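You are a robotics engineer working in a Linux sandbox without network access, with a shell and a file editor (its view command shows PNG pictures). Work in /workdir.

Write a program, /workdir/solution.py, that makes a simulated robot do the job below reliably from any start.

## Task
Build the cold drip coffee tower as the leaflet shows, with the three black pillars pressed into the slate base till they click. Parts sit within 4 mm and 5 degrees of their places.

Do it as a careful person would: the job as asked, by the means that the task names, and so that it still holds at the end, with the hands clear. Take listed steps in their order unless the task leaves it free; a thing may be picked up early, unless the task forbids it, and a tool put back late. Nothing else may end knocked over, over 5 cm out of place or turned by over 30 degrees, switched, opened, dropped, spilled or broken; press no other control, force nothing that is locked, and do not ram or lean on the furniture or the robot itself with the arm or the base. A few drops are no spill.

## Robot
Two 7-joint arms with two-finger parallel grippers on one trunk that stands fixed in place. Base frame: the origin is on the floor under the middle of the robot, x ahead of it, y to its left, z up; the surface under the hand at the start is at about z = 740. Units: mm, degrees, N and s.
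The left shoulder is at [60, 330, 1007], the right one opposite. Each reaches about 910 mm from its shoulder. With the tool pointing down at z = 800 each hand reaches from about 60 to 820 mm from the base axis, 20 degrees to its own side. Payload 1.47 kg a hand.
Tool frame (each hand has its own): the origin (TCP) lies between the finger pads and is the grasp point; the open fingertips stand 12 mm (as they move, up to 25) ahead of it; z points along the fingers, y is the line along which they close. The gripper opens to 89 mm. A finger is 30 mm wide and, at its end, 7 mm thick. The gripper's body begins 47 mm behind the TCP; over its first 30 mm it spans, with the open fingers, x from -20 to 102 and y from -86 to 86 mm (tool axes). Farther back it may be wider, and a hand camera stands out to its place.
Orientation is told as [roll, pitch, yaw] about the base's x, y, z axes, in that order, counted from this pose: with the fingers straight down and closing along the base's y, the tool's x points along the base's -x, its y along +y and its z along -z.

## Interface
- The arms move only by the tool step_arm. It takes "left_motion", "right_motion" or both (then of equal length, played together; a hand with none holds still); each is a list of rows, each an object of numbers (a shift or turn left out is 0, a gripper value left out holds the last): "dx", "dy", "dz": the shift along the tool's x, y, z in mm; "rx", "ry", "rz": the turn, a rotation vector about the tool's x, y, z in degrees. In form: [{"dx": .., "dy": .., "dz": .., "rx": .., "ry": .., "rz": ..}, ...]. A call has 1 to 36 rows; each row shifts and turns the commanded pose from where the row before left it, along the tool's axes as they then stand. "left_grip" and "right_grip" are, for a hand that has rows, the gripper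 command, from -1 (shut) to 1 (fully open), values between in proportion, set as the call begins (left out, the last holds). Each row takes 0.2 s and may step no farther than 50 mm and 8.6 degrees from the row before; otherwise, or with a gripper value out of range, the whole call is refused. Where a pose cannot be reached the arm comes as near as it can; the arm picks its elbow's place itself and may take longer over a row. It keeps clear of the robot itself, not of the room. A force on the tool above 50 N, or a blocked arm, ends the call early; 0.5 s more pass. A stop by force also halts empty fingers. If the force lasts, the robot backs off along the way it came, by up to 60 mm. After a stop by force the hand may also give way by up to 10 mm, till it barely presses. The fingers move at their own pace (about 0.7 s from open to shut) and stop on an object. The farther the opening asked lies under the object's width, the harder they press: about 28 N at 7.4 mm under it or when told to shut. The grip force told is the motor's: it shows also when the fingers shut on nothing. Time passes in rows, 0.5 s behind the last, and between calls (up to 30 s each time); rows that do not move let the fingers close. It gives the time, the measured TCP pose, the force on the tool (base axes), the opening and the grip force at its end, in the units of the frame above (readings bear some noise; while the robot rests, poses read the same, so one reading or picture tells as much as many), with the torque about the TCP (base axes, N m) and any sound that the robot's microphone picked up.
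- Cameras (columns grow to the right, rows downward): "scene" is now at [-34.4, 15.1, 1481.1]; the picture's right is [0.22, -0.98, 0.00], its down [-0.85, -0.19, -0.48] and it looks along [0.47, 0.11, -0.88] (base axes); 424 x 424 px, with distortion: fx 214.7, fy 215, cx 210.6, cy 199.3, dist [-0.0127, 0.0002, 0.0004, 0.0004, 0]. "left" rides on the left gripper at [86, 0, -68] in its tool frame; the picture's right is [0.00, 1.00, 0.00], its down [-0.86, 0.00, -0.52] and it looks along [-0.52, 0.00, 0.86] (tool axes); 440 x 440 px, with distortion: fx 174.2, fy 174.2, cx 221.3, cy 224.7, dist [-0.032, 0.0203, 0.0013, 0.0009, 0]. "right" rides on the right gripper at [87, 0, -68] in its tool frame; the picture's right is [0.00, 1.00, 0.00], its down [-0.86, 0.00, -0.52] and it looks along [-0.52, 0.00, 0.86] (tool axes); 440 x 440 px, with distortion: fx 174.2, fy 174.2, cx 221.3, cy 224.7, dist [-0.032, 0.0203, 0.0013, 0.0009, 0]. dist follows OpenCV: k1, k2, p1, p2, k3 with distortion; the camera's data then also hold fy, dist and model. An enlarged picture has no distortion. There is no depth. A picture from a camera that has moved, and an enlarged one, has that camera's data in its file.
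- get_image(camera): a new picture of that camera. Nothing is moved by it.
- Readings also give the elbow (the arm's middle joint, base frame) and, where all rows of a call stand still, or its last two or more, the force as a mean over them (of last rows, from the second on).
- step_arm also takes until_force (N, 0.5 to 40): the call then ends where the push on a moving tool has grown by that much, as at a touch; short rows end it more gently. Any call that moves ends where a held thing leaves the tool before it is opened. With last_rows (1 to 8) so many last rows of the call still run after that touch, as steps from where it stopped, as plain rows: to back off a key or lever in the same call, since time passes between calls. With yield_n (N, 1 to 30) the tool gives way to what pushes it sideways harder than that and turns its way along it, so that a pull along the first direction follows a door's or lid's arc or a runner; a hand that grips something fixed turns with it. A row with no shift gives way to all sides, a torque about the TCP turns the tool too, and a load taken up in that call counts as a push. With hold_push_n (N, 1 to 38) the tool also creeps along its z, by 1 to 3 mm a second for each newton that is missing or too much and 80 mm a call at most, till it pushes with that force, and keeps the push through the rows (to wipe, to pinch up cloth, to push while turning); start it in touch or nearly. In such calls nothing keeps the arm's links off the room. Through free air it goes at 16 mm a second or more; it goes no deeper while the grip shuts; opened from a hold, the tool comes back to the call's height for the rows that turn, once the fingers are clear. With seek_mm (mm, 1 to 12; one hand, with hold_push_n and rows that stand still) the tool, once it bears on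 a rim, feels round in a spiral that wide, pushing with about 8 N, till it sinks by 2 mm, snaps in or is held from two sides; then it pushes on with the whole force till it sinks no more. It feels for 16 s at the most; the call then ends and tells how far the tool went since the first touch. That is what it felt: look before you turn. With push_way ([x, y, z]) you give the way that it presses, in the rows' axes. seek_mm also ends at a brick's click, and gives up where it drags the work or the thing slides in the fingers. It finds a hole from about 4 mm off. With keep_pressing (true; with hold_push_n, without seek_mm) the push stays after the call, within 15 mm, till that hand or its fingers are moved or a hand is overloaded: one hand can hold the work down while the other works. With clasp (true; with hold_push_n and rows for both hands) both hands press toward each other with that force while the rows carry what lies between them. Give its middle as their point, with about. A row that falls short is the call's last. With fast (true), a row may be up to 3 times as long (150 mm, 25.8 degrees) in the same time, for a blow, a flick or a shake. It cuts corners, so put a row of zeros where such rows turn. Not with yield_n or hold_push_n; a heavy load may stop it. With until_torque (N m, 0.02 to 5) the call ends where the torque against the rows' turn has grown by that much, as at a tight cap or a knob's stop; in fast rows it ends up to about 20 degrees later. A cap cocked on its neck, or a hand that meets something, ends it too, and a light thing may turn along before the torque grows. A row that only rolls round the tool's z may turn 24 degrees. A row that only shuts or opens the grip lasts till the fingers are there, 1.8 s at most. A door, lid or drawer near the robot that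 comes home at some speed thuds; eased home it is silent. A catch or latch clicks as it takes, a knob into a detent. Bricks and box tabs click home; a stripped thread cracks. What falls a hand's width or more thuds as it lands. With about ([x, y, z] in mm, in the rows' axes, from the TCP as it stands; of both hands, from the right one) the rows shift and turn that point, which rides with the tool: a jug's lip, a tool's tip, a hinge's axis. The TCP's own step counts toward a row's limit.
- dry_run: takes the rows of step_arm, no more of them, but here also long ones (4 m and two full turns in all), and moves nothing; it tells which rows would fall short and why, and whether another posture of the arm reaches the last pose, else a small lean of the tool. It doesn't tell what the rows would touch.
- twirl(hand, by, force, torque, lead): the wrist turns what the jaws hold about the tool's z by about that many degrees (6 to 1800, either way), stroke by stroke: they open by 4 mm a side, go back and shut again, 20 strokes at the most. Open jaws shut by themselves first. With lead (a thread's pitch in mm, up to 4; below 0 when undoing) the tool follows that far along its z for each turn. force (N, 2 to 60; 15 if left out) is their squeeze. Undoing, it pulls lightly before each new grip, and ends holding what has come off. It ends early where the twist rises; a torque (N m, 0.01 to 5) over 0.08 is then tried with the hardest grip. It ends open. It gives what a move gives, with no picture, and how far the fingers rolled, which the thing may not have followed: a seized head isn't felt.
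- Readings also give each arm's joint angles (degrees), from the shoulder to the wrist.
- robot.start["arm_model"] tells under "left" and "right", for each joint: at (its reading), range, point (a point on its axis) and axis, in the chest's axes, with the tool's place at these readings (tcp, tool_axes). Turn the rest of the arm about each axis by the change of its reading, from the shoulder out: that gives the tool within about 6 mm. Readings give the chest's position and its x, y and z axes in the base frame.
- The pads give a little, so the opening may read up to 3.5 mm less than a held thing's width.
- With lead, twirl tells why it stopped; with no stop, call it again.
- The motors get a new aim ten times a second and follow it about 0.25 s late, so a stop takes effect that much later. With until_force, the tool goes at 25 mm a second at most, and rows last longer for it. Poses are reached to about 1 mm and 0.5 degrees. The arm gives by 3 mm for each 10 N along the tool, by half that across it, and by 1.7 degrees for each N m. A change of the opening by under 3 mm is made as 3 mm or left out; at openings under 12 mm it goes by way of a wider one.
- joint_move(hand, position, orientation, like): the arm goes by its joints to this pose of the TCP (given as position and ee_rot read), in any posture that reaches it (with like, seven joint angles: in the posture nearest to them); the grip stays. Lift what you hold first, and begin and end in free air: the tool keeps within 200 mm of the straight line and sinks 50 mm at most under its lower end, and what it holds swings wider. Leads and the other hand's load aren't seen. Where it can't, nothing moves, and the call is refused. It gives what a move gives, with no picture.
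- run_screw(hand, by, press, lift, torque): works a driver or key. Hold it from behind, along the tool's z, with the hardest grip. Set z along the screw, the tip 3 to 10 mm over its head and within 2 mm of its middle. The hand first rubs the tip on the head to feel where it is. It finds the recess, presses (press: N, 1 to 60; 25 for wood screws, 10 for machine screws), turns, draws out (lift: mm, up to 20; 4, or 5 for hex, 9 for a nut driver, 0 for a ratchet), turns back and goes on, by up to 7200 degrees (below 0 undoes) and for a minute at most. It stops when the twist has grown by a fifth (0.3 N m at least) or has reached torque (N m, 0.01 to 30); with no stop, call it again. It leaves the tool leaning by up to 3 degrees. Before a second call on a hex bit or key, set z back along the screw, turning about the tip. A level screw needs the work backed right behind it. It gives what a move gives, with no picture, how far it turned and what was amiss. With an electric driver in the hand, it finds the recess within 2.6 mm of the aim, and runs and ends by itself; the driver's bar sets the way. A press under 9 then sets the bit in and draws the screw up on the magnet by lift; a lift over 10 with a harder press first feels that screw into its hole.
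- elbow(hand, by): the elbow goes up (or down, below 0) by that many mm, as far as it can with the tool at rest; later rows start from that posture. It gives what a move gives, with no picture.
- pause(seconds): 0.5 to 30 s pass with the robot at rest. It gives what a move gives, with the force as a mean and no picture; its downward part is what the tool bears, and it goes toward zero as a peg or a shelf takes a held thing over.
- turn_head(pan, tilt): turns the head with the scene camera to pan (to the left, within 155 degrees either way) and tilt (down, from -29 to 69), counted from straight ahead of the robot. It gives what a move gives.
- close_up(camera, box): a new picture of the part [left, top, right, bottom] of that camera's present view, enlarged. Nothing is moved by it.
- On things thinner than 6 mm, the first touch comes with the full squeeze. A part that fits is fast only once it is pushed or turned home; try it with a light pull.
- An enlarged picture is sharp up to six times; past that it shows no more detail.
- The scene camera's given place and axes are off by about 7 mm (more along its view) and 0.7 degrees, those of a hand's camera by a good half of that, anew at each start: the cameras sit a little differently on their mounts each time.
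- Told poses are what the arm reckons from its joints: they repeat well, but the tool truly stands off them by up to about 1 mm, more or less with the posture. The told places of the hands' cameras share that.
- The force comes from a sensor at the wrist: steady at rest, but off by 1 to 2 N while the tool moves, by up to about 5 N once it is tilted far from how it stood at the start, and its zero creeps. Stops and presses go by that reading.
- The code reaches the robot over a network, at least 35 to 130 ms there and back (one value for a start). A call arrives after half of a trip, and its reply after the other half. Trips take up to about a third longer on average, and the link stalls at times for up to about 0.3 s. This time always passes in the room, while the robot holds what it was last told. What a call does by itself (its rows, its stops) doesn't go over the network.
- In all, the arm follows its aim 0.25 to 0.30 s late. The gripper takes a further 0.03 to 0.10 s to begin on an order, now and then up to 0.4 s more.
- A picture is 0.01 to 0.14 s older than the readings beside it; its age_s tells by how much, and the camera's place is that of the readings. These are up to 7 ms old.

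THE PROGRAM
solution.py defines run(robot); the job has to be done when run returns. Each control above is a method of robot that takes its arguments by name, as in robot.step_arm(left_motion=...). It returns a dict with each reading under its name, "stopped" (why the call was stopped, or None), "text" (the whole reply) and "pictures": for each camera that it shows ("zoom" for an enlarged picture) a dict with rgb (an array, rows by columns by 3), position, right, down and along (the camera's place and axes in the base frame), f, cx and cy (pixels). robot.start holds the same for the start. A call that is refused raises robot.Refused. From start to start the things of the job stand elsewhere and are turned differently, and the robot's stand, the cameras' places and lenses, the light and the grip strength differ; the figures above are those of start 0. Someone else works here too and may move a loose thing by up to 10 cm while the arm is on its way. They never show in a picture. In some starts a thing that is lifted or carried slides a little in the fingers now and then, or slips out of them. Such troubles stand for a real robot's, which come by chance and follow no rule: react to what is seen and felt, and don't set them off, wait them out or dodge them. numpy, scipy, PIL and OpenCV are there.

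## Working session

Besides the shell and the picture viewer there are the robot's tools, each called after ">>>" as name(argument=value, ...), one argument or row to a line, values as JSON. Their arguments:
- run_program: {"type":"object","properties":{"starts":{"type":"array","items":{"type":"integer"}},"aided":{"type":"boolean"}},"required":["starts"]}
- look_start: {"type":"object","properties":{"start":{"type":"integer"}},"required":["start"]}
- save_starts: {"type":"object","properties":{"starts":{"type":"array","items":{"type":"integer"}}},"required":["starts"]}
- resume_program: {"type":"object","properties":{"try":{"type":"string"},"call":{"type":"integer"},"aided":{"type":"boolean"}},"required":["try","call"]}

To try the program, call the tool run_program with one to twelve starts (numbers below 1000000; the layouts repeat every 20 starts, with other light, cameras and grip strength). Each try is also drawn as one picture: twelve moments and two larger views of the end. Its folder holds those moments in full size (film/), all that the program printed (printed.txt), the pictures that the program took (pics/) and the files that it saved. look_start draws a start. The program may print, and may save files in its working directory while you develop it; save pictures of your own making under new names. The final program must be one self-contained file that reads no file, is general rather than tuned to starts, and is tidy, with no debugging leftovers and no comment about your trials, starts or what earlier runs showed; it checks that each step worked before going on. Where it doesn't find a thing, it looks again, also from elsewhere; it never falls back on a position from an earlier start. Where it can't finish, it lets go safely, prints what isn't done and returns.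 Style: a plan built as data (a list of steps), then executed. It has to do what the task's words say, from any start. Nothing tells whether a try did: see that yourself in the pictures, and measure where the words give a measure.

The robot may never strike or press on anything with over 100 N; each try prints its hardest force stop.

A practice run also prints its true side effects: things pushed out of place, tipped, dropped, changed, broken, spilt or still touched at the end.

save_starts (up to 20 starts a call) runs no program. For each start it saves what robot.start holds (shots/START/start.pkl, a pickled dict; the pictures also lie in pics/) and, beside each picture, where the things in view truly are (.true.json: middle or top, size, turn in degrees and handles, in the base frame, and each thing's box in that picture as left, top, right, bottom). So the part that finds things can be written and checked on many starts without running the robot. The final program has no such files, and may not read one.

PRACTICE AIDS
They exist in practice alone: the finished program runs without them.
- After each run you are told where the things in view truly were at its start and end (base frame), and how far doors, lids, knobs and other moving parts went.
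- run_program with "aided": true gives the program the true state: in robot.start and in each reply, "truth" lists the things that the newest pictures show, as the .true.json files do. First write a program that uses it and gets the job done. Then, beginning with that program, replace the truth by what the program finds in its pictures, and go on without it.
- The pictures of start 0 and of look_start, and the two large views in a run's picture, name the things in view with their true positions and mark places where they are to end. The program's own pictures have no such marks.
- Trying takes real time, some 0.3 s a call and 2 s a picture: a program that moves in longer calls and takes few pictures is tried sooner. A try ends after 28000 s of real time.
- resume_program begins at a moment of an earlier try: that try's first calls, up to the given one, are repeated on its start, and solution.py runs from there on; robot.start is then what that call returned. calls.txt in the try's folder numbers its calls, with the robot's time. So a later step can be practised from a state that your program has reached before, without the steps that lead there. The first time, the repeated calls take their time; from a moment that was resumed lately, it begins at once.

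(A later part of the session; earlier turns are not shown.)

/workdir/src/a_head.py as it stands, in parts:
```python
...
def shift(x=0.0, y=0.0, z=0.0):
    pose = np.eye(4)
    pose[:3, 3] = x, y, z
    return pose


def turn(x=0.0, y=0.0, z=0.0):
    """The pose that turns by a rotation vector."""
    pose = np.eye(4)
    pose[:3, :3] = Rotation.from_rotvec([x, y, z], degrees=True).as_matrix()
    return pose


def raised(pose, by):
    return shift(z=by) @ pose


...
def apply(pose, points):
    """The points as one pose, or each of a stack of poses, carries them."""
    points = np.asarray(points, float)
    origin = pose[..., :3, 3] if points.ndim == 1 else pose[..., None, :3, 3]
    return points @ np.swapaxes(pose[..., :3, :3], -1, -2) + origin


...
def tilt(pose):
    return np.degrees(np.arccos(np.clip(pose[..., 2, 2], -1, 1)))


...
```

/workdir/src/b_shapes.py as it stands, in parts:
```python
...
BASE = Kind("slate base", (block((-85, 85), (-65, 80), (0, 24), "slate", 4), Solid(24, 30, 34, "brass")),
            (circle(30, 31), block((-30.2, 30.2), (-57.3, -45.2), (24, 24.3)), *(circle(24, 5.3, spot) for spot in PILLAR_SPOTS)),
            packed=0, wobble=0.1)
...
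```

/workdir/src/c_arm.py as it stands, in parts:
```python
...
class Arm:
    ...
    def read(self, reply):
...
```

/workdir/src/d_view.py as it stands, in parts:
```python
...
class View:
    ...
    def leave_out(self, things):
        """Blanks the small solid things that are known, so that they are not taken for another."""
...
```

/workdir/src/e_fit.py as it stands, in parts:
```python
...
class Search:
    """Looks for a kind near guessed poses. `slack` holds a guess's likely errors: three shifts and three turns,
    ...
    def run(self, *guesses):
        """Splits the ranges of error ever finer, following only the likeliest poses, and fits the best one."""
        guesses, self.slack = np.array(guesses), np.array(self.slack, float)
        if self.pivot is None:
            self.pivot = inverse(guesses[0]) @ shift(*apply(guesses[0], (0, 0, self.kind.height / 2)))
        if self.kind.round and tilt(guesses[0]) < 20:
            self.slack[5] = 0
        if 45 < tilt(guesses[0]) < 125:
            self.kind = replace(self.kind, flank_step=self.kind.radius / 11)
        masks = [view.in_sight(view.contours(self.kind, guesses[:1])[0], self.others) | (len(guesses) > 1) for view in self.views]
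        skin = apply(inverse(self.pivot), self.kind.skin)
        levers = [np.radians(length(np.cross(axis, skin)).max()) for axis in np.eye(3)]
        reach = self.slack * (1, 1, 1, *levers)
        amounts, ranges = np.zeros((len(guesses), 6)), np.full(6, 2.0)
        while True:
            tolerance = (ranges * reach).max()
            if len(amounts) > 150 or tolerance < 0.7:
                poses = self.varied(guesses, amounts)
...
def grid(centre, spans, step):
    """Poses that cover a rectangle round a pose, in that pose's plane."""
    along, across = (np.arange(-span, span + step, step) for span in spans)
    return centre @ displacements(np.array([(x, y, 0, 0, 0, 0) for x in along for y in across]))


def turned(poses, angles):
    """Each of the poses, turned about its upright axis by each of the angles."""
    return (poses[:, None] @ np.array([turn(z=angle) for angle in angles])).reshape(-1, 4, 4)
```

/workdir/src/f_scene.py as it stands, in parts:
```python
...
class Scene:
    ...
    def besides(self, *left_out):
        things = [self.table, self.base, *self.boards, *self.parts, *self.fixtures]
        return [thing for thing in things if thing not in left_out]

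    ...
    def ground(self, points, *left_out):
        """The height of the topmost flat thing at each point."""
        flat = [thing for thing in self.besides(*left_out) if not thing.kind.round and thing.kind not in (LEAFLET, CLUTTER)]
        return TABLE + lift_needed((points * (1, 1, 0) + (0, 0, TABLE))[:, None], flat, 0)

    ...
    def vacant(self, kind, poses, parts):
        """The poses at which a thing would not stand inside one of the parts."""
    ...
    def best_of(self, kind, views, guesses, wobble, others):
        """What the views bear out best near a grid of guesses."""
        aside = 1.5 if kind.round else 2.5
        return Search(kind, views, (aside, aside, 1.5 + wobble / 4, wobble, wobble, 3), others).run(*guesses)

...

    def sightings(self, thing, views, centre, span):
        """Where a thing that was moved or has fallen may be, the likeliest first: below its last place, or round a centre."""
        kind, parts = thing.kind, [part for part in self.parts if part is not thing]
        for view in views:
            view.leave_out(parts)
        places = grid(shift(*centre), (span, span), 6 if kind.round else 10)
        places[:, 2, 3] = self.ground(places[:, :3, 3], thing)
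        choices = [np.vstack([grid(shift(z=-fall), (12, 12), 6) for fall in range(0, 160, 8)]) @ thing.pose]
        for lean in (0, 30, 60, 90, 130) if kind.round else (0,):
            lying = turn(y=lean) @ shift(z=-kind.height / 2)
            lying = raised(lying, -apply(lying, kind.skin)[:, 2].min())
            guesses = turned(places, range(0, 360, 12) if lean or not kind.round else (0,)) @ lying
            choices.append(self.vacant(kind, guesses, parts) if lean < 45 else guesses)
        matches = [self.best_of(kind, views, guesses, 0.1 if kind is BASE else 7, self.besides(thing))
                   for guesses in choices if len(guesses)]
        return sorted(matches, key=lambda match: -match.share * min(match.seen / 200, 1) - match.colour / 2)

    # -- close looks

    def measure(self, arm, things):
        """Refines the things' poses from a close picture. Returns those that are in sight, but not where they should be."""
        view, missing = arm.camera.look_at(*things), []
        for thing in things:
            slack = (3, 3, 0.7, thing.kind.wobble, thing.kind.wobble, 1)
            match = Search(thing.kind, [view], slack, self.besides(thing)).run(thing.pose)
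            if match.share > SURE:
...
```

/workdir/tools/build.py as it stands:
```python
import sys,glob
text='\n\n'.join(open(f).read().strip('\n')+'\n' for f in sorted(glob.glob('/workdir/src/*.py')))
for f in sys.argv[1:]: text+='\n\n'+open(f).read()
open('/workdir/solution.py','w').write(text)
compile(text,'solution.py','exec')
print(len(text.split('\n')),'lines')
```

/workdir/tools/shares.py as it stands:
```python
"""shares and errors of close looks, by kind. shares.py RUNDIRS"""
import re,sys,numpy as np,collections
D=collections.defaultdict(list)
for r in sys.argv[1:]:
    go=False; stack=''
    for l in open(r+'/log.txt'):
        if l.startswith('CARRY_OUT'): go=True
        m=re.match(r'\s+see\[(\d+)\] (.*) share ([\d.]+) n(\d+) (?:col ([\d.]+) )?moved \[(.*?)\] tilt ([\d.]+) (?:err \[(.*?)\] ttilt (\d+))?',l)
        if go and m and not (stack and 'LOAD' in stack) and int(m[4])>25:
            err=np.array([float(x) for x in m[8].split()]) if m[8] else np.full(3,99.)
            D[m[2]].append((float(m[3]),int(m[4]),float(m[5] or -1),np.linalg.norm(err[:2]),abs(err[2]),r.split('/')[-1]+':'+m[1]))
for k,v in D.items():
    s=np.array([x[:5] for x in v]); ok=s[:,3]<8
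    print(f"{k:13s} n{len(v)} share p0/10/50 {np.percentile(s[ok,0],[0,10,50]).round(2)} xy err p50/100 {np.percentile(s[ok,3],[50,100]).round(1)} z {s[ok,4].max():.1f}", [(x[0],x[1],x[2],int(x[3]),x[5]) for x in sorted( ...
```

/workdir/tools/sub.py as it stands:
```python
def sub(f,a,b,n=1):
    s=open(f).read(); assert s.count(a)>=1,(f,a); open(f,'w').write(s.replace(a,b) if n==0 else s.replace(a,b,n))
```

```bash
cd /workdir && cat > tmp/e.py <<'EOF'
exec(open('tools/sub.py').read())
sub('src/e_fit.py','''        if 45 < tilt(guesses[0]) < 125:
            self.kind = replace(self.kind, flank_step=self.kind.radius / 11)
''','')
s=open('src/f_scene.py').read()
a=s.index('    def sightings('); b=s.index('    # -- close looks')
s=s[:a]+'''    def best_lying(self, kind, views, guesses, others):
        """A round thing on its side is found by its flanks; its ends then tell which way round it lies."""
        rough = self.best_of(replace(kind, flank_step=kind.radius / 11), views, guesses, 7, others).pose
        ways = product((rough, rough @ shift(z=kind.height) @ turn(y=180)), range(-16, 17, 4))
        return Search(kind, views, (1,) * 6, others).run(*(way @ shift(z=along) for way, along in ways))

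    def sightings(self, thing, views, centre, span):
        """Where a thing that was moved or has fallen may be, the likeliest first: below its last place, or round a centre."""
        def resting(lean):
            leaning = turn(y=lean) @ shift(z=-kind.height / 2)
            headings = range(0, 360, 12) if lean or not kind.round else (0,)
            return turned(places, headings) @ raised(leaning, -apply(leaning, kind.skin)[:, 2].min())

        kind, others, parts = thing.kind, self.besides(thing), [part for part in self.parts if part is not thing]
        for view in views:
            view.leave_out(parts)
        places = grid(shift(*centre), (span, span), 6 if kind.round else 10)
        places[:, 2, 3] = self.ground(places[:, :3, 3], thing)
        below = np.vstack([grid(shift(z=-fall), (12, 12), 6) for fall in range(0, 160, 8)]) @ thing.pose
        choices = [below, *(self.vacant(kind, resting(lean), parts) for lean in ((0, 30, 130) if kind.round else (0,)))]
        matches = [self.best_of(kind, views, guesses, 0.1 if kind is BASE else 7, others) for guesses in choices if len(guesses)]
        matches += [self.best_lying(kind, views, resting(lean), others) for lean in (60, 90) if kind.round]
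        return sorted(matches, key=lambda match: -match.share * min(match.seen / 200, 1) - match.colour / 2)

'''+s[b:]
open('src/f_scene.py','w').write(s)
EOF
python3 tmp/e.py; (python3 tmp/v4.py a > tmp/o1.txt 2>&1 & python3 tmp/v4.py b > tmp/o2.txt 2>&1; wait); cat tmp/o1.txt tmp/o2.txt | grep -E "pillar|tank|Error"
```

```text
start19 75 brass pillar 130 [(0.35, 0.41, 17, 130), (0.26, 0.55, 56, 13), (0.33, 0.32, 37, 29)] 26
start19 77 brass pillar 36 [(0.42, 0.58, 0, 91), (0.24, 0.69, 46, 24), (0.29, 0.57, 18, 127)] 13
start19 79 brass pillar 36 [(0.43, 0.5, 1, 88), (0.38, 0.5, 21, 125), (0.36, 0.44, 32, 137)] 13
start19 81 brass pillar 130 [(0.37, 0.51, 26, 129), (0.41, 0.42, 33, 139), (0.3, 0.49, 47, 13)] 20
start19 83 brass pillar 36 [(0.26, 0.59, 15, 100), (0.26, 0.45, 33, 135), (0.21, 0.54, 22, 117)] 14
start18 148 black pillar 130 [(0.47, 0.24, 762, 2), (0.2, 0.43, 806, 14), (0.33, 0.07, 837, 26)] 37
start18 115 black pillar 130 [(0.47, 0.23, 760, 2), (0.16, 0.44, 806, 14), (0.31, 0.08, 836, 26)] 40
start18 160 black pillar 130 [(0.33, 0.23, 824, 136), (0.3, 0.21, 796, 10), (0.3, 0.2, 828, 131)] 40
start15 27 black pillar 130 [(0.38, 0.61, 3, 85), (0.29, 0.49, 26, 120), (0.31, 0.37, 39, 133)] 39
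start15 29 black pillar 36 [(0.42, 0.66, 1, 83), (0.27, 0.66, 15, 119), (0.24, 0.66, 32, 120)] 22
start15 83 brass pillar 130 [(0.48, 0.57, 2, 0), (0.48, 0.55, 1, 0), (0.29, 0.56, 14, 19)] 22
start15 85 brass pillar 130 [(0.49, 0.48, 2, 0), (0.45, 0.5, 8, 11), (0.32, 0.47, 16, 17)] 21
start15 190 water tank 130 [(0.35, 0.06, 775, 74), (0.21, 0.18, 775, 92), (0.15, 0.04, 813, 120)] 22
start15 284 water tank 130 [(0.43, 0.14, 929, 59), (0.32, 0.06, 961, 119), (0.28, 0.07, 941, 96)] 22
start14 64 black pillar 130 [(0.35, 0.38, 873, 131), (0.3, 0.39, 880, 131), (0.3, 0.3, 910, 28)] 39
start14 260 black pillar 130 [(0.35, 0.38, 871, 132), (0.3, 0.4, 880, 136), (0.31, 0.3, 910, 28)] 36
```

```bash
cd /workdir && timeout 300 python3 tools/mock.py 4 9 | cut -c1-300; python3 tools/build.py tmp/dev_log.py
```

```text
4 bea:r0 pil:l0 pil:l0 pil:l0 dec:l0 cup:r0 scr:r0 pil:r0 pil:r0 pil:r0 dec:l0 tan:r0 lid:r12 t=445 stretch=575 j5=14 j6=30 j7=158 cpu61 []
9 bea:r0 pil:l0 pil:l0 pil:l0 dec:l0 cup:r0 scr:r0 pil:r0 pil:r0 pil:r0 dec:l0 tan:r0 lid:r0 t=456 stretch=602 j5=8 j6=30 j7=161 cpu61 []
1570 lines
```

>>> run_program(
  starts=[1001,1002,1004,1006,1007,1009,1013,1016],
  aided=true,
)

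```text
start 1001: the program ran to its end; ended at 857 s after 386 calls; force stops 0; side effects: none; picture: runs/017_start1001/film.png
truly, at the start (base frame, mm): slate base middle [588.0, 164.0, 755.0], turned 115.0 degrees; brass pillar middle [461.0, -10.0, 797.0], turned -90.0 degrees; brass pillar middle [571.0, -10.0, 797.0], turned -90.0 degrees; brass pillar middle [681.0, -10.0, 797.0], turned -90.0 degrees; walnut deck middle [489.0, 465.0, 765.0], turned -90.0 degrees; walnut deck middle [653.0, 465.0, 765.0], turned -90.0 degrees; glass beaker middle [648.0, -72.0, 782.0], turned -56.0 degrees; grounds cup middle [583.0, -189.0, 797.0], turned -90.0 degrees; drip screen middle [404.0, -115.0, 759.0], turned 63.0 degrees; water tank middle [679.0, -189.0, 800.0], turned -90.0 degrees; tank lid middle [440.0, -208.0, 763.0], turned 62.0 degrees; black pillar middle [461.0, 330.0, 815.0], turned -90.0 degrees; black pillar middle [571.0, 330.0, 815.0], turned -90.0 degrees; black pillar middle [681.0, 330.0, 815.0], turned -90.0 degrees; bamboo peg board middle [571.0, -105.0, 763.0], turned -90.0 degrees; bamboo rack board middle [571.0, 425.0, 751.0], turned -90.0 degrees
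truly, at the end (base frame, mm): slate base middle [588.0, 164.0, 755.0], turned 115.0 degrees; brass pillar middle [642.0, 120.0, 919.0], turned -29.0 degrees; brass pillar middle [589.0, 233.0, 919.0], turned -140.0 degrees; brass pillar middle [544.0, 144.0, 918.0], turned -81.0 degrees; walnut deck middle [581.0, 160.0, 864.0], turned 115.0 degrees; walnut deck middle [581.0, 161.0, 959.0], turned 115.0 degrees; glass beaker middle [595.0, 167.0, 798.0], turned -85.0 degrees; grounds cup middle [596.0, 167.0, 881.0], turned 7.0 degrees; drip screen middle [596.0, 166.0, 910.0], turned -73.0 degrees; water tank middle [596.0, 168.0, 978.0], turned 30.0 degrees; tank lid middle [597.0, 168.0, 1035.0], turned -178.0 degrees; black pillar middle [544.0, 144.0, 817.0], turned 75.0 degrees; black pillar middle [590.0, 233.0, 817.0], turned -49.0 degrees; black pillar middle [642.0, 120.0, 817.0], turned 162.0 degrees; bamboo peg board middle [571.0, -105.0, 763.0], turned -90.0 degrees; bamboo rack board middle [571.0, 425.0, 751.0], turned -90.0 degrees
calls 386 clock 856.6 cpu 230 pics 87 failures ['third black pillar does not go into its ']

start 1002: the program ran to its end; ended at 798 s after 384 calls; force stops 0; side effects: none; picture: runs/017_start1002/film.png
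truly, at the start (base frame, mm): slate base middle [567.0, 206.0, 755.0], turned 38.0 degrees; brass pillar middle [511.0, 40.0, 797.0], turned -90.0 degrees; brass pillar middle [621.0, 40.0, 797.0], turned -90.0 degrees; brass pillar middle [731.0, 40.0, 797.0], turned -90.0 degrees; walnut deck middle [539.0, 515.0, 765.0], turned -90.0 degrees; walnut deck middle [703.0, 515.0, 765.0], turned -90.0 degrees; glass beaker middle [711.0, -63.0, 782.0], turned -90.0 degrees; grounds cup middle [633.0, -139.0, 797.0], turned -90.0 degrees; drip screen middle [598.0, -54.0, 761.0], turned 150.0 degrees; water tank middle [729.0, -139.0, 800.0], turned -90.0 degrees; tank lid middle [466.0, -149.0, 763.0], turned -137.0 degrees; black pillar middle [511.0, 380.0, 815.0], turned -90.0 degrees; black pillar middle [621.0, 380.0, 815.0], turned -90.0 degrees; black pillar middle [731.0, 380.0, 815.0], turned -90.0 degrees; bamboo peg board middle [621.0, -55.0, 763.0], turned -90.0 degrees; bamboo rack board middle [621.0, 475.0, 751.0], turned -90.0 degrees
truly, at the end (base frame, mm): slate base middle [567.0, 206.0, 755.0], turned 38.0 degrees; brass pillar middle [635.0, 220.0, 919.0], turned 160.0 degrees; brass pillar middle [536.0, 144.0, 919.0], turned -70.0 degrees; brass pillar middle [538.0, 244.0, 919.0], turned 10.0 degrees; walnut deck middle [562.0, 213.0, 864.0], turned 38.0 degrees; walnut deck middle [562.0, 212.0, 959.0], turned 38.0 degrees; glass beaker middle [572.0, 201.0, 798.0], turned -19.0 degrees; grounds cup middle [572.0, 201.0, 881.0], turned 40.0 degrees; drip screen middle [572.0, 200.0, 910.0], turned 71.0 degrees; water tank middle [571.0, 200.0, 978.0], turned 10.0 degrees; tank lid middle [571.0, 200.0, 1035.0], turned -7.0 degrees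; black pillar middle [536.0, 144.0, 817.0], turned 41.0 degrees; black pillar middle [634.0, 220.0, 817.0], turned 170.0 degrees; black pillar middle [537.0, 244.0, 817.0], turned -140.0 degrees; bamboo peg board middle [621.0, -55.0, 763.0], turned -90.0 degrees; bamboo rack board middle [621.0, 475.0, 751.0], turned -90.0 degrees
calls 384 clock 798.4 cpu 212 pics 90 failures []

start 1004: the program ran to its end; ended at 771 s after 377 calls; force stops 0; side effects: none; picture: runs/017_start1004/film.png
truly, at the start (base frame, mm): slate base middle [459.0, 56.0, 755.0], turned -4.0 degrees; brass pillar middle [411.0, -110.0, 797.0], turned -90.0 degrees; brass pillar middle [521.0, -110.0, 797.0], turned -90.0 degrees; brass pillar middle [631.0, -110.0, 797.0], turned -90.0 degrees; walnut deck middle [439.0, 365.0, 765.0], turned -90.0 degrees; walnut deck middle [603.0, 365.0, 765.0], turned -90.0 degrees; glass beaker middle [588.0, -195.0, 782.0], turned -170.0 degrees; grounds cup middle [533.0, -289.0, 797.0], turned -90.0 degrees; drip screen middle [488.0, -171.0, 761.0], turned 143.0 degrees; water tank middle [629.0, -289.0, 800.0], turned -90.0 degrees; tank lid middle [362.0, -266.0, 763.0], turned 0.0 degrees; black pillar middle [411.0, 230.0, 815.0], turned -90.0 degrees; black pillar middle [521.0, 230.0, 815.0], turned -90.0 degrees; black pillar middle [631.0, 230.0, 815.0], turned -90.0 degrees; bamboo peg board middle [521.0, -205.0, 763.0], turned -90.0 degrees; bamboo rack board middle [521.0, 325.0, 751.0], turned -90.0 degrees
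truly, at the end (base frame, mm): slate base middle [459.0, 56.0, 755.0], turned -4.0 degrees; brass pillar middle [463.0, 104.0, 919.0], turned 30.0 degrees; brass pillar middle [519.0, 22.0, 919.0], turned -101.0 degrees; brass pillar middle [395.0, 31.0, 919.0], turned -116.0 degrees; walnut deck middle [460.0, 64.0, 959.0], turned -4.0 degrees; walnut deck middle [460.0, 65.0, 864.0], turned -4.0 degrees; glass beaker middle [458.0, 48.0, 798.0], turned 140.0 degrees; grounds cup middle [459.0, 50.0, 881.0], turned -149.0 degrees; drip screen middle [460.0, 50.0, 910.0], turned -100.0 degrees; water tank middle [459.0, 49.0, 978.0], turned -21.0 degrees; tank lid middle [459.0, 49.0, 1035.0], turned 160.0 degrees; black pillar middle [463.0, 104.0, 817.0], turned -119.0 degrees; black pillar middle [519.0, 22.0, 817.0], turned -124.0 degrees; black pillar middle [395.0, 31.0, 817.0], turned -81.0 degrees; bamboo peg board middle [521.0, -205.0, 763.0], turned -90.0 degrees; bamboo rack board middle [521.0, 325.0, 751.0], turned -90.0 degrees
calls 377 clock 770.9 cpu 208 pics 88 failures []

start 1006: the program ran to its end; ended at 865 s after 403 calls; force stops 0; side effects: none; picture: runs/017_start1006/film.png
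truly, at the start (base frame, mm): slate base middle [595.0, 127.0, 755.0], turned -172.0 degrees; brass pillar middle [511.0, -60.0, 797.0], turned -90.0 degrees; brass pillar middle [621.0, -60.0, 797.0], turned -90.0 degrees; brass pillar middle [731.0, -60.0, 797.0], turned -90.0 degrees; walnut deck middle [538.0, 416.0, 765.0], turned -88.0 degrees; walnut deck middle [702.0, 422.0, 765.0], turned -88.0 degrees; glass beaker middle [721.0, -140.0, 782.0], turned -90.0 degrees; grounds cup middle [633.0, -239.0, 797.0], turned -90.0 degrees; drip screen middle [467.0, -260.0, 761.0], turned -16.0 degrees; water tank middle [729.0, -239.0, 800.0], turned -90.0 degrees; tank lid middle [452.0, -148.0, 762.0], turned 18.0 degrees; black pillar middle [516.0, 280.0, 815.0], turned -88.0 degrees; black pillar middle [626.0, 284.0, 815.0], turned -88.0 degrees; black pillar middle [736.0, 289.0, 815.0], turned -88.0 degrees; bamboo peg board middle [621.0, -155.0, 763.0], turned -90.0 degrees; bamboo rack board middle [622.0, 379.0, 751.0], turned -88.0 degrees
truly, at the end (base frame, mm): slate base middle [595.0, 127.0, 755.0], turned -172.0 degrees; brass pillar middle [530.0, 147.0, 919.0], turned 10.0 degrees; brass pillar middle [651.0, 166.0, 919.0], turned -145.0 degrees; brass pillar middle [602.0, 78.0, 919.0], turned -26.0 degrees; walnut deck middle [597.0, 119.0, 864.0], turned -171.0 degrees; walnut deck middle [596.0, 119.0, 959.0], turned -172.0 degrees; glass beaker middle [594.0, 133.0, 798.0], turned -123.0 degrees; grounds cup middle [594.0, 135.0, 881.0], turned 10.0 degrees; drip screen middle [593.0, 135.0, 910.0], turned 137.0 degrees; water tank middle [594.0, 135.0, 978.0], turned -99.0 degrees; tank lid middle [594.0, 135.0, 1035.0], turned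 -72.0 degrees; black pillar middle [530.0, 147.0, 817.0], turned 29.0 degrees; black pillar middle [652.0, 165.0, 817.0], turned 88.0 degrees; black pillar middle [602.0, 79.0, 817.0], turned 22.0 degrees; bamboo peg board middle [621.0, -155.0, 763.0], turned -90.0 degrees; bamboo rack board middle [622.0, 379.0, 751.0], turned -88.0 degrees
calls 403 clock 865.1 cpu 234 pics 93 failures ['base is not to be seen', 'first brass pillar does not go into its ']

start 1007: the program ran to its end; ended at 786 s after 368 calls; force stops 0; side effects: none; picture: runs/017_start1007/film.png
truly, at the start (base frame, mm): slate base middle [556.0, 159.0, 755.0], turned 143.0 degrees; brass pillar middle [411.0, -10.0, 797.0], turned -90.0 degrees; brass pillar middle [521.0, -10.0, 797.0], turned -90.0 degrees; brass pillar middle [631.0, -10.0, 797.0], turned -90.0 degrees; walnut deck middle [450.0, 463.0, 765.0], turned -92.0 degrees; walnut deck middle [614.0, 457.0, 765.0], turned -92.0 degrees; glass beaker middle [441.0, -208.0, 782.0], turned 125.0 degrees; grounds cup middle [533.0, -189.0, 797.0], turned -90.0 degrees; drip screen middle [581.0, -121.0, 761.0], turned 98.0 degrees; water tank middle [629.0, -189.0, 800.0], turned -90.0 degrees; tank lid middle [429.0, -113.0, 763.0], turned 144.0 degrees; black pillar middle [416.0, 330.0, 815.0], turned -92.0 degrees; black pillar middle [526.0, 325.0, 815.0], turned -92.0 degrees; black pillar middle [636.0, 321.0, 815.0], turned -92.0 degrees; bamboo peg board middle [521.0, -105.0, 763.0], turned -90.0 degrees; bamboo rack board middle [530.0, 420.0, 751.0], turned -92.0 degrees
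truly, at the end (base frame, mm): slate base middle [556.0, 159.0, 755.0], turned 143.0 degrees; brass pillar middle [525.0, 220.0, 919.0], turned 70.0 degrees; brass pillar middle [624.0, 146.0, 919.0], turned 130.0 degrees; brass pillar middle [528.0, 121.0, 919.0], turned -100.0 degrees; walnut deck middle [552.0, 153.0, 864.0], turned 143.0 degrees; walnut deck middle [553.0, 153.0, 959.0], turned 143.0 degrees; glass beaker middle [560.0, 165.0, 798.0], turned 25.0 degrees; grounds cup middle [563.0, 166.0, 881.0], turned 0.0 degrees; drip screen middle [564.0, 166.0, 910.0], turned -123.0 degrees; water tank middle [563.0, 166.0, 978.0], turned -180.0 degrees; tank lid middle [564.0, 166.0, 1035.0], turned -106.0 degrees; black pillar middle [527.0, 120.0, 817.0], turned -72.0 degrees; black pillar middle [623.0, 145.0, 817.0], turned -161.0 degrees; black pillar middle [524.0, 220.0, 817.0], turned -31.0 degrees; bamboo peg board middle [521.0, -105.0, 763.0], turned -90.0 degrees; bamboo rack board middle [530.0, 420.0, 751.0], turned -92.0 degrees
calls 368 clock 786.0 cpu 215 pics 90 failures []

start 1009: the program ran to its end; ended at 805 s after 369 calls; force stops 0; side effects: none; picture: runs/017_start1009/film.png
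truly, at the start (base frame, mm): slate base middle [433.0, 57.0, 755.0], turned 37.0 degrees; brass pillar middle [417.0, -109.0, 797.0], turned -91.0 degrees; brass pillar middle [527.0, -112.0, 797.0], turned -91.0 degrees; brass pillar middle [637.0, -115.0, 797.0], turned -91.0 degrees; walnut deck middle [435.0, 355.0, 765.0], turned -85.0 degrees; walnut deck middle [598.0, 368.0, 765.0], turned -85.0 degrees; glass beaker middle [673.0, -198.0, 782.0], turned 178.0 degrees; grounds cup middle [535.0, -291.0, 797.0], turned -91.0 degrees; drip screen middle [488.0, -217.0, 761.0], turned -56.0 degrees; water tank middle [631.0, -294.0, 800.0], turned -91.0 degrees; tank lid middle [450.0, -301.0, 763.0], turned 115.0 degrees; black pillar middle [418.0, 218.0, 815.0], turned -85.0 degrees; black pillar middle [528.0, 227.0, 815.0], turned -85.0 degrees; black pillar middle [637.0, 236.0, 815.0], turned -85.0 degrees; bamboo peg board middle [525.0, -207.0, 763.0], turned -91.0 degrees; bamboo rack board middle [520.0, 322.0, 751.0], turned -85.0 degrees
truly, at the end (base frame, mm): slate base middle [434.0, 57.0, 755.0], turned 37.0 degrees; brass pillar middle [405.0, 97.0, 919.0], turned -131.0 degrees; brass pillar middle [402.0, -3.0, 920.0], turned -119.0 degrees; brass pillar middle [502.0, 71.0, 919.0], turned 170.0 degrees; walnut deck middle [430.0, 65.0, 959.0], turned 37.0 degrees; walnut deck middle [429.0, 64.0, 864.0], turned 37.0 degrees; glass beaker middle [439.0, 52.0, 798.0], turned 29.0 degrees; grounds cup middle [439.0, 52.0, 881.0], turned -31.0 degrees; drip screen middle [439.0, 53.0, 910.0], turned 33.0 degrees; water tank middle [440.0, 52.0, 978.0], turned -140.0 degrees; tank lid middle [440.0, 53.0, 1035.0], turned -174.0 degrees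; black pillar middle [404.0, 96.0, 817.0], turned -68.0 degrees; black pillar middle [402.0, -4.0, 818.0], turned -57.0 degrees; black pillar middle [501.0, 71.0, 817.0], turned 68.0 degrees; bamboo peg board middle [525.0, -207.0, 763.0], turned -91.0 degrees; bamboo rack board middle [520.0, 322.0, 751.0], turned -85.0 degrees
calls 369 clock 805.0 cpu 211 pics 90 failures []

start 1013: the program ran to its end; ended at 749 s after 357 calls; force stops 0; side effects: none; picture: runs/017_start1013/film.png
truly, at the start (base frame, mm): slate base middle [514.0, 214.0, 755.0], turned -99.0 degrees; brass pillar middle [461.0, 40.0, 797.0], turned -90.0 degrees; brass pillar middle [571.0, 40.0, 797.0], turned -90.0 degrees; brass pillar middle [681.0, 40.0, 797.0], turned -90.0 degrees; walnut deck middle [490.0, 506.0, 765.0], turned -86.0 degrees; walnut deck middle [654.0, 517.0, 765.0], turned -86.0 degrees; glass beaker middle [671.0, -40.0, 782.0], turned -90.0 degrees; grounds cup middle [583.0, -139.0, 797.0], turned -90.0 degrees; drip screen middle [557.0, -32.0, 761.0], turned -80.0 degrees; water tank middle [679.0, -139.0, 800.0], turned -90.0 degrees; tank lid middle [436.0, -23.0, 763.0], turned 12.0 degrees; black pillar middle [471.0, 370.0, 815.0], turned -86.0 degrees; black pillar middle [581.0, 377.0, 815.0], turned -86.0 degrees; black pillar middle [691.0, 384.0, 815.0], turned -86.0 degrees; bamboo rack board middle [575.0, 472.0, 751.0], turned -86.0 degrees; bamboo peg board middle [571.0, -55.0, 763.0], turned -90.0 degrees
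truly, at the end (base frame, mm): slate base middle [514.0, 214.0, 755.0], turned -99.0 degrees; brass pillar middle [494.0, 280.0, 919.0], turned 176.0 degrees; brass pillar middle [476.0, 158.0, 919.0], turned -39.0 degrees; brass pillar middle [563.0, 207.0, 919.0], turned -160.0 degrees; walnut deck middle [523.0, 214.0, 959.0], turned -99.0 degrees; walnut deck middle [522.0, 214.0, 864.0], turned -99.0 degrees; glass beaker middle [507.0, 216.0, 798.0], turned -109.0 degrees; grounds cup middle [508.0, 217.0, 881.0], turned 164.0 degrees; drip screen middle [508.0, 216.0, 910.0], turned -167.0 degrees; water tank middle [508.0, 217.0, 978.0], turned 30.0 degrees; tank lid middle [508.0, 217.0, 1035.0], turned 130.0 degrees; black pillar middle [562.0, 207.0, 817.0], turned 20.0 degrees; black pillar middle [494.0, 280.0, 817.0], turned 105.0 degrees; black pillar middle [475.0, 158.0, 817.0], turned 89.0 degrees; bamboo peg board middle [571.0, -55.0, 763.0], turned -90.0 degrees; bamboo rack board middle [575.0, 472.0, 751.0], turned -86.0 degrees
calls 357 clock 749.4 cpu 212 pics 86 failures []

start 1016: the program ran to its end; ended at 771 s after 349 calls; force stops 0; side effects: none; picture: runs/017_start1016/film.png
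truly, at the start (base frame, mm): slate base middle [579.0, 81.0, 755.0], turned 82.0 degrees; brass pillar middle [461.0, -110.0, 797.0], turned -90.0 degrees; brass pillar middle [571.0, -110.0, 797.0], turned -90.0 degrees; brass pillar middle [681.0, -110.0, 797.0], turned -90.0 degrees; walnut deck middle [485.0, 362.0, 765.0], turned -88.0 degrees; walnut deck middle [649.0, 368.0, 765.0], turned -88.0 degrees; glass beaker middle [671.0, -190.0, 782.0], turned -90.0 degrees; grounds cup middle [583.0, -289.0, 797.0], turned -90.0 degrees; drip screen middle [597.0, -218.0, 761.0], turned -161.0 degrees; water tank middle [417.0, -193.0, 796.0], turned -175.0 degrees; tank lid middle [460.0, -295.0, 763.0], turned 27.0 degrees; black pillar middle [462.0, 226.0, 815.0], turned -88.0 degrees; black pillar middle [571.0, 230.0, 815.0], turned -88.0 degrees; black pillar middle [681.0, 234.0, 815.0], turned -88.0 degrees; bamboo peg board middle [571.0, -205.0, 763.0], turned -90.0 degrees; bamboo rack board middle [568.0, 325.0, 751.0], turned -88.0 degrees
truly, at the end (base frame, mm): slate base middle [579.0, 81.0, 755.0], turned 82.0 degrees; brass pillar middle [531.0, 88.0, 919.0], turned 30.0 degrees; brass pillar middle [618.0, 139.0, 919.0], turned 179.0 degrees; brass pillar middle [600.0, 16.0, 919.0], turned -52.0 degrees; walnut deck middle [572.0, 82.0, 864.0], turned 82.0 degrees; walnut deck middle [571.0, 82.0, 959.0], turned 82.0 degrees; glass beaker middle [587.0, 80.0, 798.0], turned -71.0 degrees; grounds cup middle [588.0, 80.0, 881.0], turned 39.0 degrees; drip screen middle [587.0, 81.0, 910.0], turned -12.0 degrees; water tank middle [588.0, 80.0, 978.0], turned 93.0 degrees; tank lid middle [587.0, 81.0, 1035.0], turned -43.0 degrees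; black pillar middle [617.0, 138.0, 817.0], turned 69.0 degrees; black pillar middle [531.0, 88.0, 817.0], turned 2.0 degrees; black pillar middle [599.0, 15.0, 817.0], turned 101.0 degrees; bamboo peg board middle [571.0, -205.0, 763.0], turned -90.0 degrees; bamboo rack board middle [568.0, 325.0, 751.0], turned -88.0 degrees
calls 349 clock 771.3 cpu 216 pics 86 failures []
```

```bash
cd /workdir; ls runs/017_start1009 runs/017_start1009/film | head -40; cat tools/press.py; python3 tools/press.py runs/017_* | cut -c1-220
```

```text
runs/017_start1009:
calls.txt
data.pkl
film
film.png
log.txt
pics
printed.txt
solution.py

runs/017_start1009/film:
00_0s.png
01_37s.png
02_80s.png
03_125s.png
04_165s.png
05_215s.png
06_284s.png
07_357s.png
08_440s.png
09_551s.png
10_685s.png
11_805s.png
"""press.py RUNDIR...: one line for each press or lowering"""
import sys,re
for run in sys.argv[1:]:
    L=open(run+'/log.txt').read().split('\n'); out=[]
    i=0
    while i<len(L):
        if L[i].startswith('CARRY_OUT'): name=L[i][10:].strip()
        if L[i].startswith(('PRESS_HOME','LOWER')):
            j=i+1; row=[]
            while j<len(L) and (L[j].startswith(('  #','SEEK'))) and '_grip' not in L[j] and 'close_up' not in L[j]:
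                if L[j].startswith('SEEK'): row.append('SEEK')
                else:
                    m=re.search(r'\[([-\d.]+), ([-\d.]+), ([-\d.]+)\] \[.*?\] F \[([-\d.]+), ([-\d.]+), ([-\d.]+)\]',L[j]); v=list(map(float,m.groups()))
                    row.append(f"{v[2]:.1f}/{v[5]:.0f}"+('!' if 'snap' in L[j] else '')+(f"(side{max(abs(v[3]),abs(v[4])):.0f})" if max(abs(v[3]),abs(v[4]))>3.5 else ''))
                j+=1
            if len(row)>1: print(run[-12:],name[:12],' '.join(row))
            i=j-1
        i+=1
17_start1001 first black  857.1/-0 857.1/2 855.0/3 854.5/6 854.1/7 853.4/8 852.8/10 852.4/12 848.7/10! 848.5/11 848.4/3
17_start1001 second black 858.7/-1 858.7/2 858.2/6 856.0/5 855.5/8 855.1/10 854.2/12 854.0/14 850.0/11! 850.0/14 850.0/3
17_start1001 third black  859.6/0 859.6/4 859.6/7 859.6/10 859.5/0 SEEK 858.2/6 859.0/-0 858.3/0 863.5/-1 863.6/-0 863.6/-0
17_start1001 third black  858.0/0 858.2/4 858.2/6 857.7/10 857.7/0 SEEK 842.3/0 842.3/3 863.2/-0 862.9/-0
17_start1001 third black  847.3/-0 845.3/0 843.1/-0 842.4/1 862.2/0 862.2/0 862.0/-0 862.7/-0
17_start1001 third black  847.7/-0 846.4/-0 844.4/0 842.1/0 842.1/3 862.7/-0
17_start1001 third black  851.9/0 851.9/2 851.4/5 849.3/5 849.0/9 848.5/10 847.7/14 847.2/15 843.7/12! 843.6/16 843.6/1
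17_start1001 drip screen 936.4/3 942.8/0
17_start1002 first black  855.1/-2 855.1/2 854.0/4 853.3/6 852.5/8 851.0/7 848.3/7! 848.2/10 848.2/-0
17_start1002 second black 856.9/-0 857.2/2 856.4/5 854.5/6 854.0/8 853.6/9 853.2/11 852.9/12 852.5/14 851.9/16 848.4/13! 848.4/15 848.4/0
17_start1002 third black  858.0/-2 858.1/2 857.5/5 855.7/6 855.3/8 854.9/10 854.2/12 853.4/14 850.5/12! 849.9/12 849.9/-0
17_start1002 drip screen 937.5/-1 944.9/-2
17_start1004 first black  855.5/0 855.7/4 854.7/6 853.8/8 851.9/8 849.9/8! 849.9/10 849.9/2
17_start1004 second black 862.4/0 862.4/4 862.3/6 862.4/10 862.3/-0 SEEK 855.8/0 855.6/4 855.5/7 855.1/7 854.6/10 854.1/12 850.5/10! 850.6/11 850.6/2
17_start1004 third black  861.9/1 861.9/4 861.9/8 861.9/11 862.2/0 SEEK 855.6/0 855.5/5 855.3/8 854.8/10 854.7/12 853.8/15 853.3/18 849.7/14! 849.7/16 849.6/3
17_start1004 drip screen 938.0/1 941.9/-0
17_start1006 first black  857.5/0 857.5/4 857.1/5 855.1/5 854.3/7 854.1/9 853.1/11 852.8/12 849.4/11! 849.1/12 849.1/2
17_start1006 second black 855.8/0 855.8/2 855.5/5 854.0/7 853.1/8 851.1/8! 850.2/8 850.2/2
17_start1006 third black  857.3/-0 857.3/2 856.9/5 854.5/6 854.3/8 854.0/10 853.7/12 853.0/13 852.6/16 848.7/13! 848.7/14 848.7/3
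17_start1006 drip screen 937.1/1 943.3/0
17_start1006 first brass  965.9/1 965.8/4 978.1/-0 978.1/-0 978.1/-0
17_start1006 first brass  965.8/1 965.8/4 978.5/0 978.4/-0 978.1/0 977.8/0 977.8/0
17_start1006 first brass  965.8/1 965.8/4 977.9/0 978.3/-0 977.9/0
17_start1006 first brass  965.8/1 965.8/4 977.9/-0
17_start1006 first brass  965.8/2 965.8/4 979.1/-0 979.3/-0
17_start1006 first brass  965.8/1 965.7/4 979.2/-0 979.0/-0 979.7/-0 979.4/0
17_start1006 first brass  965.7/1 965.6/4
17_start1007 first black  859.4/0 859.4/3 859.6/6 856.0/4 854.2/4 853.7/6 852.8/8 852.0/10 849.2/8! 848.3/10 848.3/3
17_start1007 second black 853.7/0 853.7/3 853.3/5 851.7/9 850.2/8 848.1/8! 847.9/10 848.0/3
17_start1007 third black  860.9/1 860.9/4 860.9/8 860.9/10 860.9/1 SEEK 853.8/1 853.8/4 853.4/8 853.0/9 849.9/7! 848.8/7 848.8/2
17_start1007 drip screen 938.9/0 944.6/0
17_start1009 first black  860.8/0 860.8/4 860.8/8 860.5/10 860.3/-0 SEEK 850.4/0! 850.6/3 850.6/3
17_start1009 second black 857.9/0 857.6/2 856.6/5 854.6/5 854.5/7 853.7/10 853.2/12 852.7/15 848.6/12! 848.6/14 848.6/3
17_start1009 third black  857.1/-0 857.0/2 855.5/4 854.7/6 853.5/7 852.2/8 850.5/8! 850.2/11 850.2/1
17_start1009 drip screen 938.8/0 941.9/-0
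17_start1013 first black  874.0/0 873.9/3 872.7/6 870.5/5 870.5/7 870.3/10 869.6/12 869.1/15 868.4/18 864.6/13! 864.6/17 864.5/3
17_start1013 second black 853.8/0 853.9/4 853.2/6 852.4/7 849.5/7 848.4/8! 848.4/11 848.4/14(side4) 848.4/0
17_start1013 third black  860.9/-0 861.2/4 858.9/3 858.5/6 856.2/5 856.0/8 855.4/10 855.0/12 854.7/14 854.2/16 853.8/19 850.1/16! 850.1/18 850.1/0
17_start1013 drip screen 937.6/1 943.6/0
17_start1016 first black  855.2/-2 855.1/2 854.6/4 853.9/6 853.4/8 852.5/9 851.8/11 848.9/8! 848.6/11 848.6/1
17_start1016 second black 856.1/-1 856.1/2 855.3/4 854.6/6 853.9/8 853.5/9 852.6/11 849.8/10! 849.2/11 849.0/0
17_start1016 third black  860.1/1 858.8/2 857.5/3 856.0/4 855.3/5 854.3/7 853.8/9 853.1/10 852.6/13 849.4/11! 849.0/12 849.0/3
17_start1016 drip screen 937.2/-0 943.7/-1
```

```bash
cd /workdir && short(){ sed -E 's/ J \[[^]]*\]//; s/stopped in row [0-9]+ \((left|right) hand\)://' | cut -c1-${1:-200}; }; awk '/^CARRY_OUT third black/{f=1} /^CARRY_OUT lower deck/{f=0} f' runs/017_start1001/log.txt | short 215 | sed -n '8,78p'
```

```text
  #125 276.2 l n1 {'left_grip': -1.0} [459.4, 329.2, 845.8] [0.2, -0.2, -139.9] F [0.1, -0.3, 0.2] M [0.02, 0.0, 0.0] op 17.7 
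  #126 278.6 l n9 {'until_force': 10} [459.7, 329.3, 873.8] [0.2, -0.2, -139.9] F [-0.1, -0.1, -0.4] M [0.02, -0.01, 0.0] op 17.7 
  #127 278.6 close_up left
    load[32] black pillar moved [-0.5  0.5  1.4] tilt 0.8 err [-1.8 -1.4 -0.5] ttilt 1
  #128 285.9 l n3  [459.3, 329.3, 890.0] [0.2, -0.2, -139.9] F [0.0, -0.4, -0.4] M [0.05, -0.01, 0.0] op 17.7 
  #129 291.7 l n26  [589.7, 162.6, 961.5] [-0.2, -0.7, 20.5] F [0.1, -0.4, 0.0] M [0.04, 0.01, 0.0] op 17.7 
  #130 291.7 close_up left
    see[33] slate base share 0.66 n244 col 0.50 moved [ 0.1  0.1 -0.1] tilt 0.0 err [-0.3  0.1 -0.5] ttilt 0 0s
  #131 291.7 close_up left
    load[34] black pillar moved [-0.5  1.3  0. ] tilt 0.4 err [ 2.   1.4 -0.8] ttilt 0
  #132 298.9 l n4  [543.7, 144.5, 949.5] [-0.5, -0.1, 20.1] F [0.1, -0.3, -0.2] M [0.03, 0.02, 0.0] op 17.7 
  #133 303.4 l n19 {'until_force': 6} [544.6, 144.0, 862.8] [-0.4, -0.1, 20.1] F [0.1, -0.1, -0.3] M [0.0, 0.02, 0.0] op 17.7 
  #134 304.4 l n2  [543.6, 143.8, 863.0] [-0.5, -0.1, 20.1] F [0.1, -0.3, -0.3] M [0.03, 0.01, 0.0] op 17.7 
PRESS_HOME left  
  #135 306.2 l n14 {'until_force': 3.5} [544.2, 143.7, 859.6] [-0.5, -0.1, 20.1] F [-0.2, 0.0, 0.4] M [0.0, 0.02, 0.0] op 17.7  touch
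  #136 307.2 l n2  [544.5, 143.3, 859.6] [-0.2, 0.0, 20.1] F [-0.2, 0.9, 3.8] M [0.1, 0.09, 0.0] op 17.7 
  #137 308.2 l n2  [544.4, 143.2, 859.6] [-0.2, -0.3, 20.1] F [-1.1, 0.9, 7.1] M [0.13, 0.15, -0.01] op 17.7 
  #138 309.2 l n2  [544.7, 143.3, 859.6] [-0.2, -0.3, 20.1] F [-1.5, 1.6, 10.1] M [0.15, 0.19, -0.01] op 17.7 
  #139 310.4 l n3  [543.8, 143.1, 859.5] [-0.2, -0.4, 20.1] F [0.1, -0.3, 0.4] M [0.06, -0.03, 0.0] op 17.7 
SEEK left
  #140 327.6 l n5 {'hold_push_n': 6, 'seek_mm': 4} [544.3, 143.5, 858.2] [-0.4, -0.7, 20.6] F [0.4, 0.7, 6.2] M [0.13, 0.03, 0.0] op 17.7 the left tool went since the first touch: [0.4, 0.6, -1.3]
  #141 328.9 l n3  [542.7, 144.4, 859.0] [-0.3, -0.2, 20.1] F [0.1, 0.0, -0.1] M [-0.02, 0.03, 0.0] op 17.7 
  #142 329.9 l n2  [543.3, 144.5, 858.3] [-0.3, -0.2, 20.1] F [0.1, -0.1, 0.0] M [0.02, 0.02, 0.0] op 17.7 
  #143 331.1 l n3  [542.8, 144.0, 863.5] [-0.3, -0.2, 20.1] F [0.1, 0.0, -0.6] M [-0.01, 0.02, 0.0] op 17.7 
  #144 332.1 l n2 {'until_force': 6} [545.9, 143.1, 863.6] [-0.3, -0.2, 20.1] F [-0.2, 0.0, -0.2] M [-0.01, -0.03, 0.0] op 17.7 
  #145 333.1 l n2  [545.7, 143.2, 863.6] [-0.3, -0.2, 20.1] F [0.0, -0.1, -0.1] M [0.0, 0.0, 0.0] op 17.7 
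PRESS_HOME left  
  #146 335.2 l n15 {'until_force': 3.5} [545.5, 143.1, 858.0] [-0.3, -0.2, 20.1] F [0.1, 0.1, 0.3] M [0.0, 0.03, 0.0] op 17.1  touch
  #147 336.2 l n2  [545.7, 142.4, 858.2] [0.1, -0.2, 19.6] F [-0.7, -0.4, 3.6] M [0.02, 0.1, 0.0] op 17.1 
  #148 337.2 l n2  [545.9, 143.4, 858.2] [-0.4, -0.7, 20.1] F [-0.6, 0.4, 6.1] M [0.08, 0.07, -0.01] op 17.1 
  #149 338.2 l n2  [547.0, 143.3, 857.7] [-0.3, -0.4, 20.1] F [-0.9, 1.3, 9.6] M [0.17, 0.19, -0.02] op 17.1 
  #150 339.5 l n3  [546.8, 143.2, 857.7] [0.1, -0.4, 19.7] F [0.0, -0.6, 0.4] M [0.0, 0.0, 0.0] op 17.1 
SEEK left
  #151 356.8 l n5 {'hold_push_n': 6, 'seek_mm': 4} [548.0, 138.6, 842.3] [0.4, 0.0, 21.1] F [0.0, -0.3, 0.5] M [0.0, 0.05, 0.01] op 17.1 the left tool went since the first touch: [1.0, -4.7, -15.5]  it sank and bear
  #152 357.8 l n2  [548.2, 138.6, 842.3] [0.4, 0.1, 21.1] F [-0.2, 0.2, 2.8] M [0.0, 0.1, 0.0] op 17.1 
  #153 359.8 l n7  [548.0, 138.3, 863.2] [0.4, 0.0, 21.1] F [0.0, 0.0, -0.1] M [0.0, 0.0, 0.0] op 17.1 
  #154 361.0 l n3 {'until_force': 6} [542.7, 144.6, 862.9] [-0.2, -0.4, 20.1] F [0.4, -0.1, -0.1] M [0.01, 0.06, 0.01] op 17.1 
PRESS_HOME left  
  #155 364.4 l n14 {'until_force': 3.5} [543.1, 144.4, 847.3] [-0.2, -0.4, 20.1] F [0.2, -0.1, -0.1] M [0.02, 0.03, 0.0] op 17.1 
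  #156 365.4 l n2  [543.1, 144.4, 845.3] [-0.2, -0.4, 20.1] F [0.2, -0.4, 0.0] M [0.05, 0.04, 0.0] op 17.1 
  #157 366.4 l n2  [543.0, 144.4, 843.1] [-0.2, -0.4, 20.1] F [0.1, -0.1, -0.1] M [0.01, 0.01, 0.01] op 17.1 
  #158 367.4 l n2  [543.4, 144.4, 842.4] [-0.2, -0.4, 20.1] F [0.5, -0.4, 0.9] M [0.04, 0.07, 0.01] op 17.1 
  #159 369.5 l n7  [543.5, 144.1, 862.2] [-0.2, -0.4, 20.1] F [0.3, -0.4, 0.1] M [0.06, 0.05, 0.0] op 17.1 
  #160 370.5 l n2 {'until_force': 6} [543.0, 141.8, 862.2] [-0.2, -0.4, 20.1] F [0.1, -0.2, 0.1] M [0.03, 0.02, 0.0] op 17.1 
  #161 371.5 l n2  [541.7, 141.5, 862.0] [-0.2, -0.4, 20.1] F [0.3, -0.3, -0.1] M [0.03, 0.05, 0.01] op 17.1 
  #162 372.5 l n2  [542.8, 141.9, 862.7] [-0.2, -0.4, 20.1] F [0.1, -0.3, -0.2] M [0.04, 0.02, -0.01] op 17.1 
PRESS_HOME left  
  #163 375.9 l n14 {'until_force': 3.5} [543.1, 141.4, 847.7] [-0.2, -0.4, 20.1] F [0.3, -0.2, -0.2] M [0.02, 0.05, 0.0] op 17.1 
  #164 376.9 l n2  [542.9, 141.8, 846.4] [-0.2, -0.4, 20.1] F [0.2, -0.4, -0.1] M [0.05, 0.03, 0.0] op 17.1 
  #165 377.9 l n2  [542.9, 141.6, 844.4] [-0.2, -0.4, 20.1] F [0.1, -0.2, 0.2] M [0.03, 0.03, 0.0] op 17.1 
  #166 378.9 l n2  [543.1, 140.6, 842.1] [-0.1, 0.1, 19.6] F [0.1, -0.1, 0.5] M [0.01, 0.05, 0.01] op 17.1 
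  #167 380.0 l n2  [543.2, 140.6, 842.1] [-0.1, 0.2, 19.6] F [0.0, 0.2, 2.6] M [0.0, 0.12, 0.0] op 17.1 
  #168 382.0 l n7  [543.3, 140.2, 862.7] [-0.1, 0.0, 19.6] F [0.1, -0.2, -0.3] M [0.02, 0.03, 0.0] op 17.1 
FAILURE in put the third black pillar does not go into its place
BACK_OFF 
  #169 383.5 r n0 {'seconds': 1} [429.5, -234.0, 1081.7] [0.0, 4.9, -165.7] F [0.3, 0.0, 0.4] M [-0.01, 0.05, 0.0] op 78.4 
  #170 383.5 close_up left
    load[35] black pillar moved [-3.5 -1.1  5.8] tilt 17.9 err [0.5 0.7 1.9] ttilt 27
  #171 391.0 l n6 {'until_force': 10} [543.2, 140.4, 884.4] [-0.1, 0.1, 19.6] F [0.1, -0.3, -0.5] M [0.03, 0.01, 0.0] op 17.1 
  #172 392.5 r n0 {'seconds': 1} [429.5, -234.0, 1081.7] [0.0, 4.9, -165.7] F [0.4, 0.0, 0.3] M [-0.01, 0.06, 0.0] op 78.4 
CARRY_OUT third black pillar 
  #173 394.0 l n3  [543.7, 140.0, 906.4] [-0.1, 0.1, 19.6] F [0.1, -0.4, -0.1] M [0.05, 0.01, 0.0] op 17.1 
  #174 395.6 l n5  [584.0, 165.7, 954.0] [-0.1, -18.1, 30.1] F [0.5, -0.9, -0.6] M [0.13, 0.07, 0.05] op 17.1 
  #175 395.6 close_up left
    see[36] slate base share 0.67 n261 col 0.61 moved [-0.   0.  -0.1] tilt 0.0 err [-0.3  0.1 -0.6] ttilt 0 0s
  #176 395.6 close_up left
    load[37] black pillar moved [ 0.3  0.1 -2.6] tilt 9.1 err [0.8 0.8 0. ] ttilt 9
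  #177 402.7 l n2  [584.0, 165.7, 956.8] [-0.1, -18.1, 30.1] F [0.3, -0.7, -0.5] M [0.09, 0.05, 0.03] op 17.1 
  #178 404.1 l n4  [536.2, 137.7, 943.3] [0.2, -27.2, 30.1] F [0.4, -0.9, -0.7] M [0.13, 0.04, 0.06] op 17.1 
  #179 408.6 l n19 {'until_force': 6} [535.5, 137.9, 857.9] [0.2, -27.2, 30.1] F [0.6, -0.8, -0.5] M [0.1, 0.09, 0.07] op 17.1 
  #180 409.6 l n2  [536.3, 139.0, 857.7] [0.2, -27.2, 30.1] F [0.5, -0.7, -0.4] M [0.09, 0.08, 0.06] op 17.1 
```

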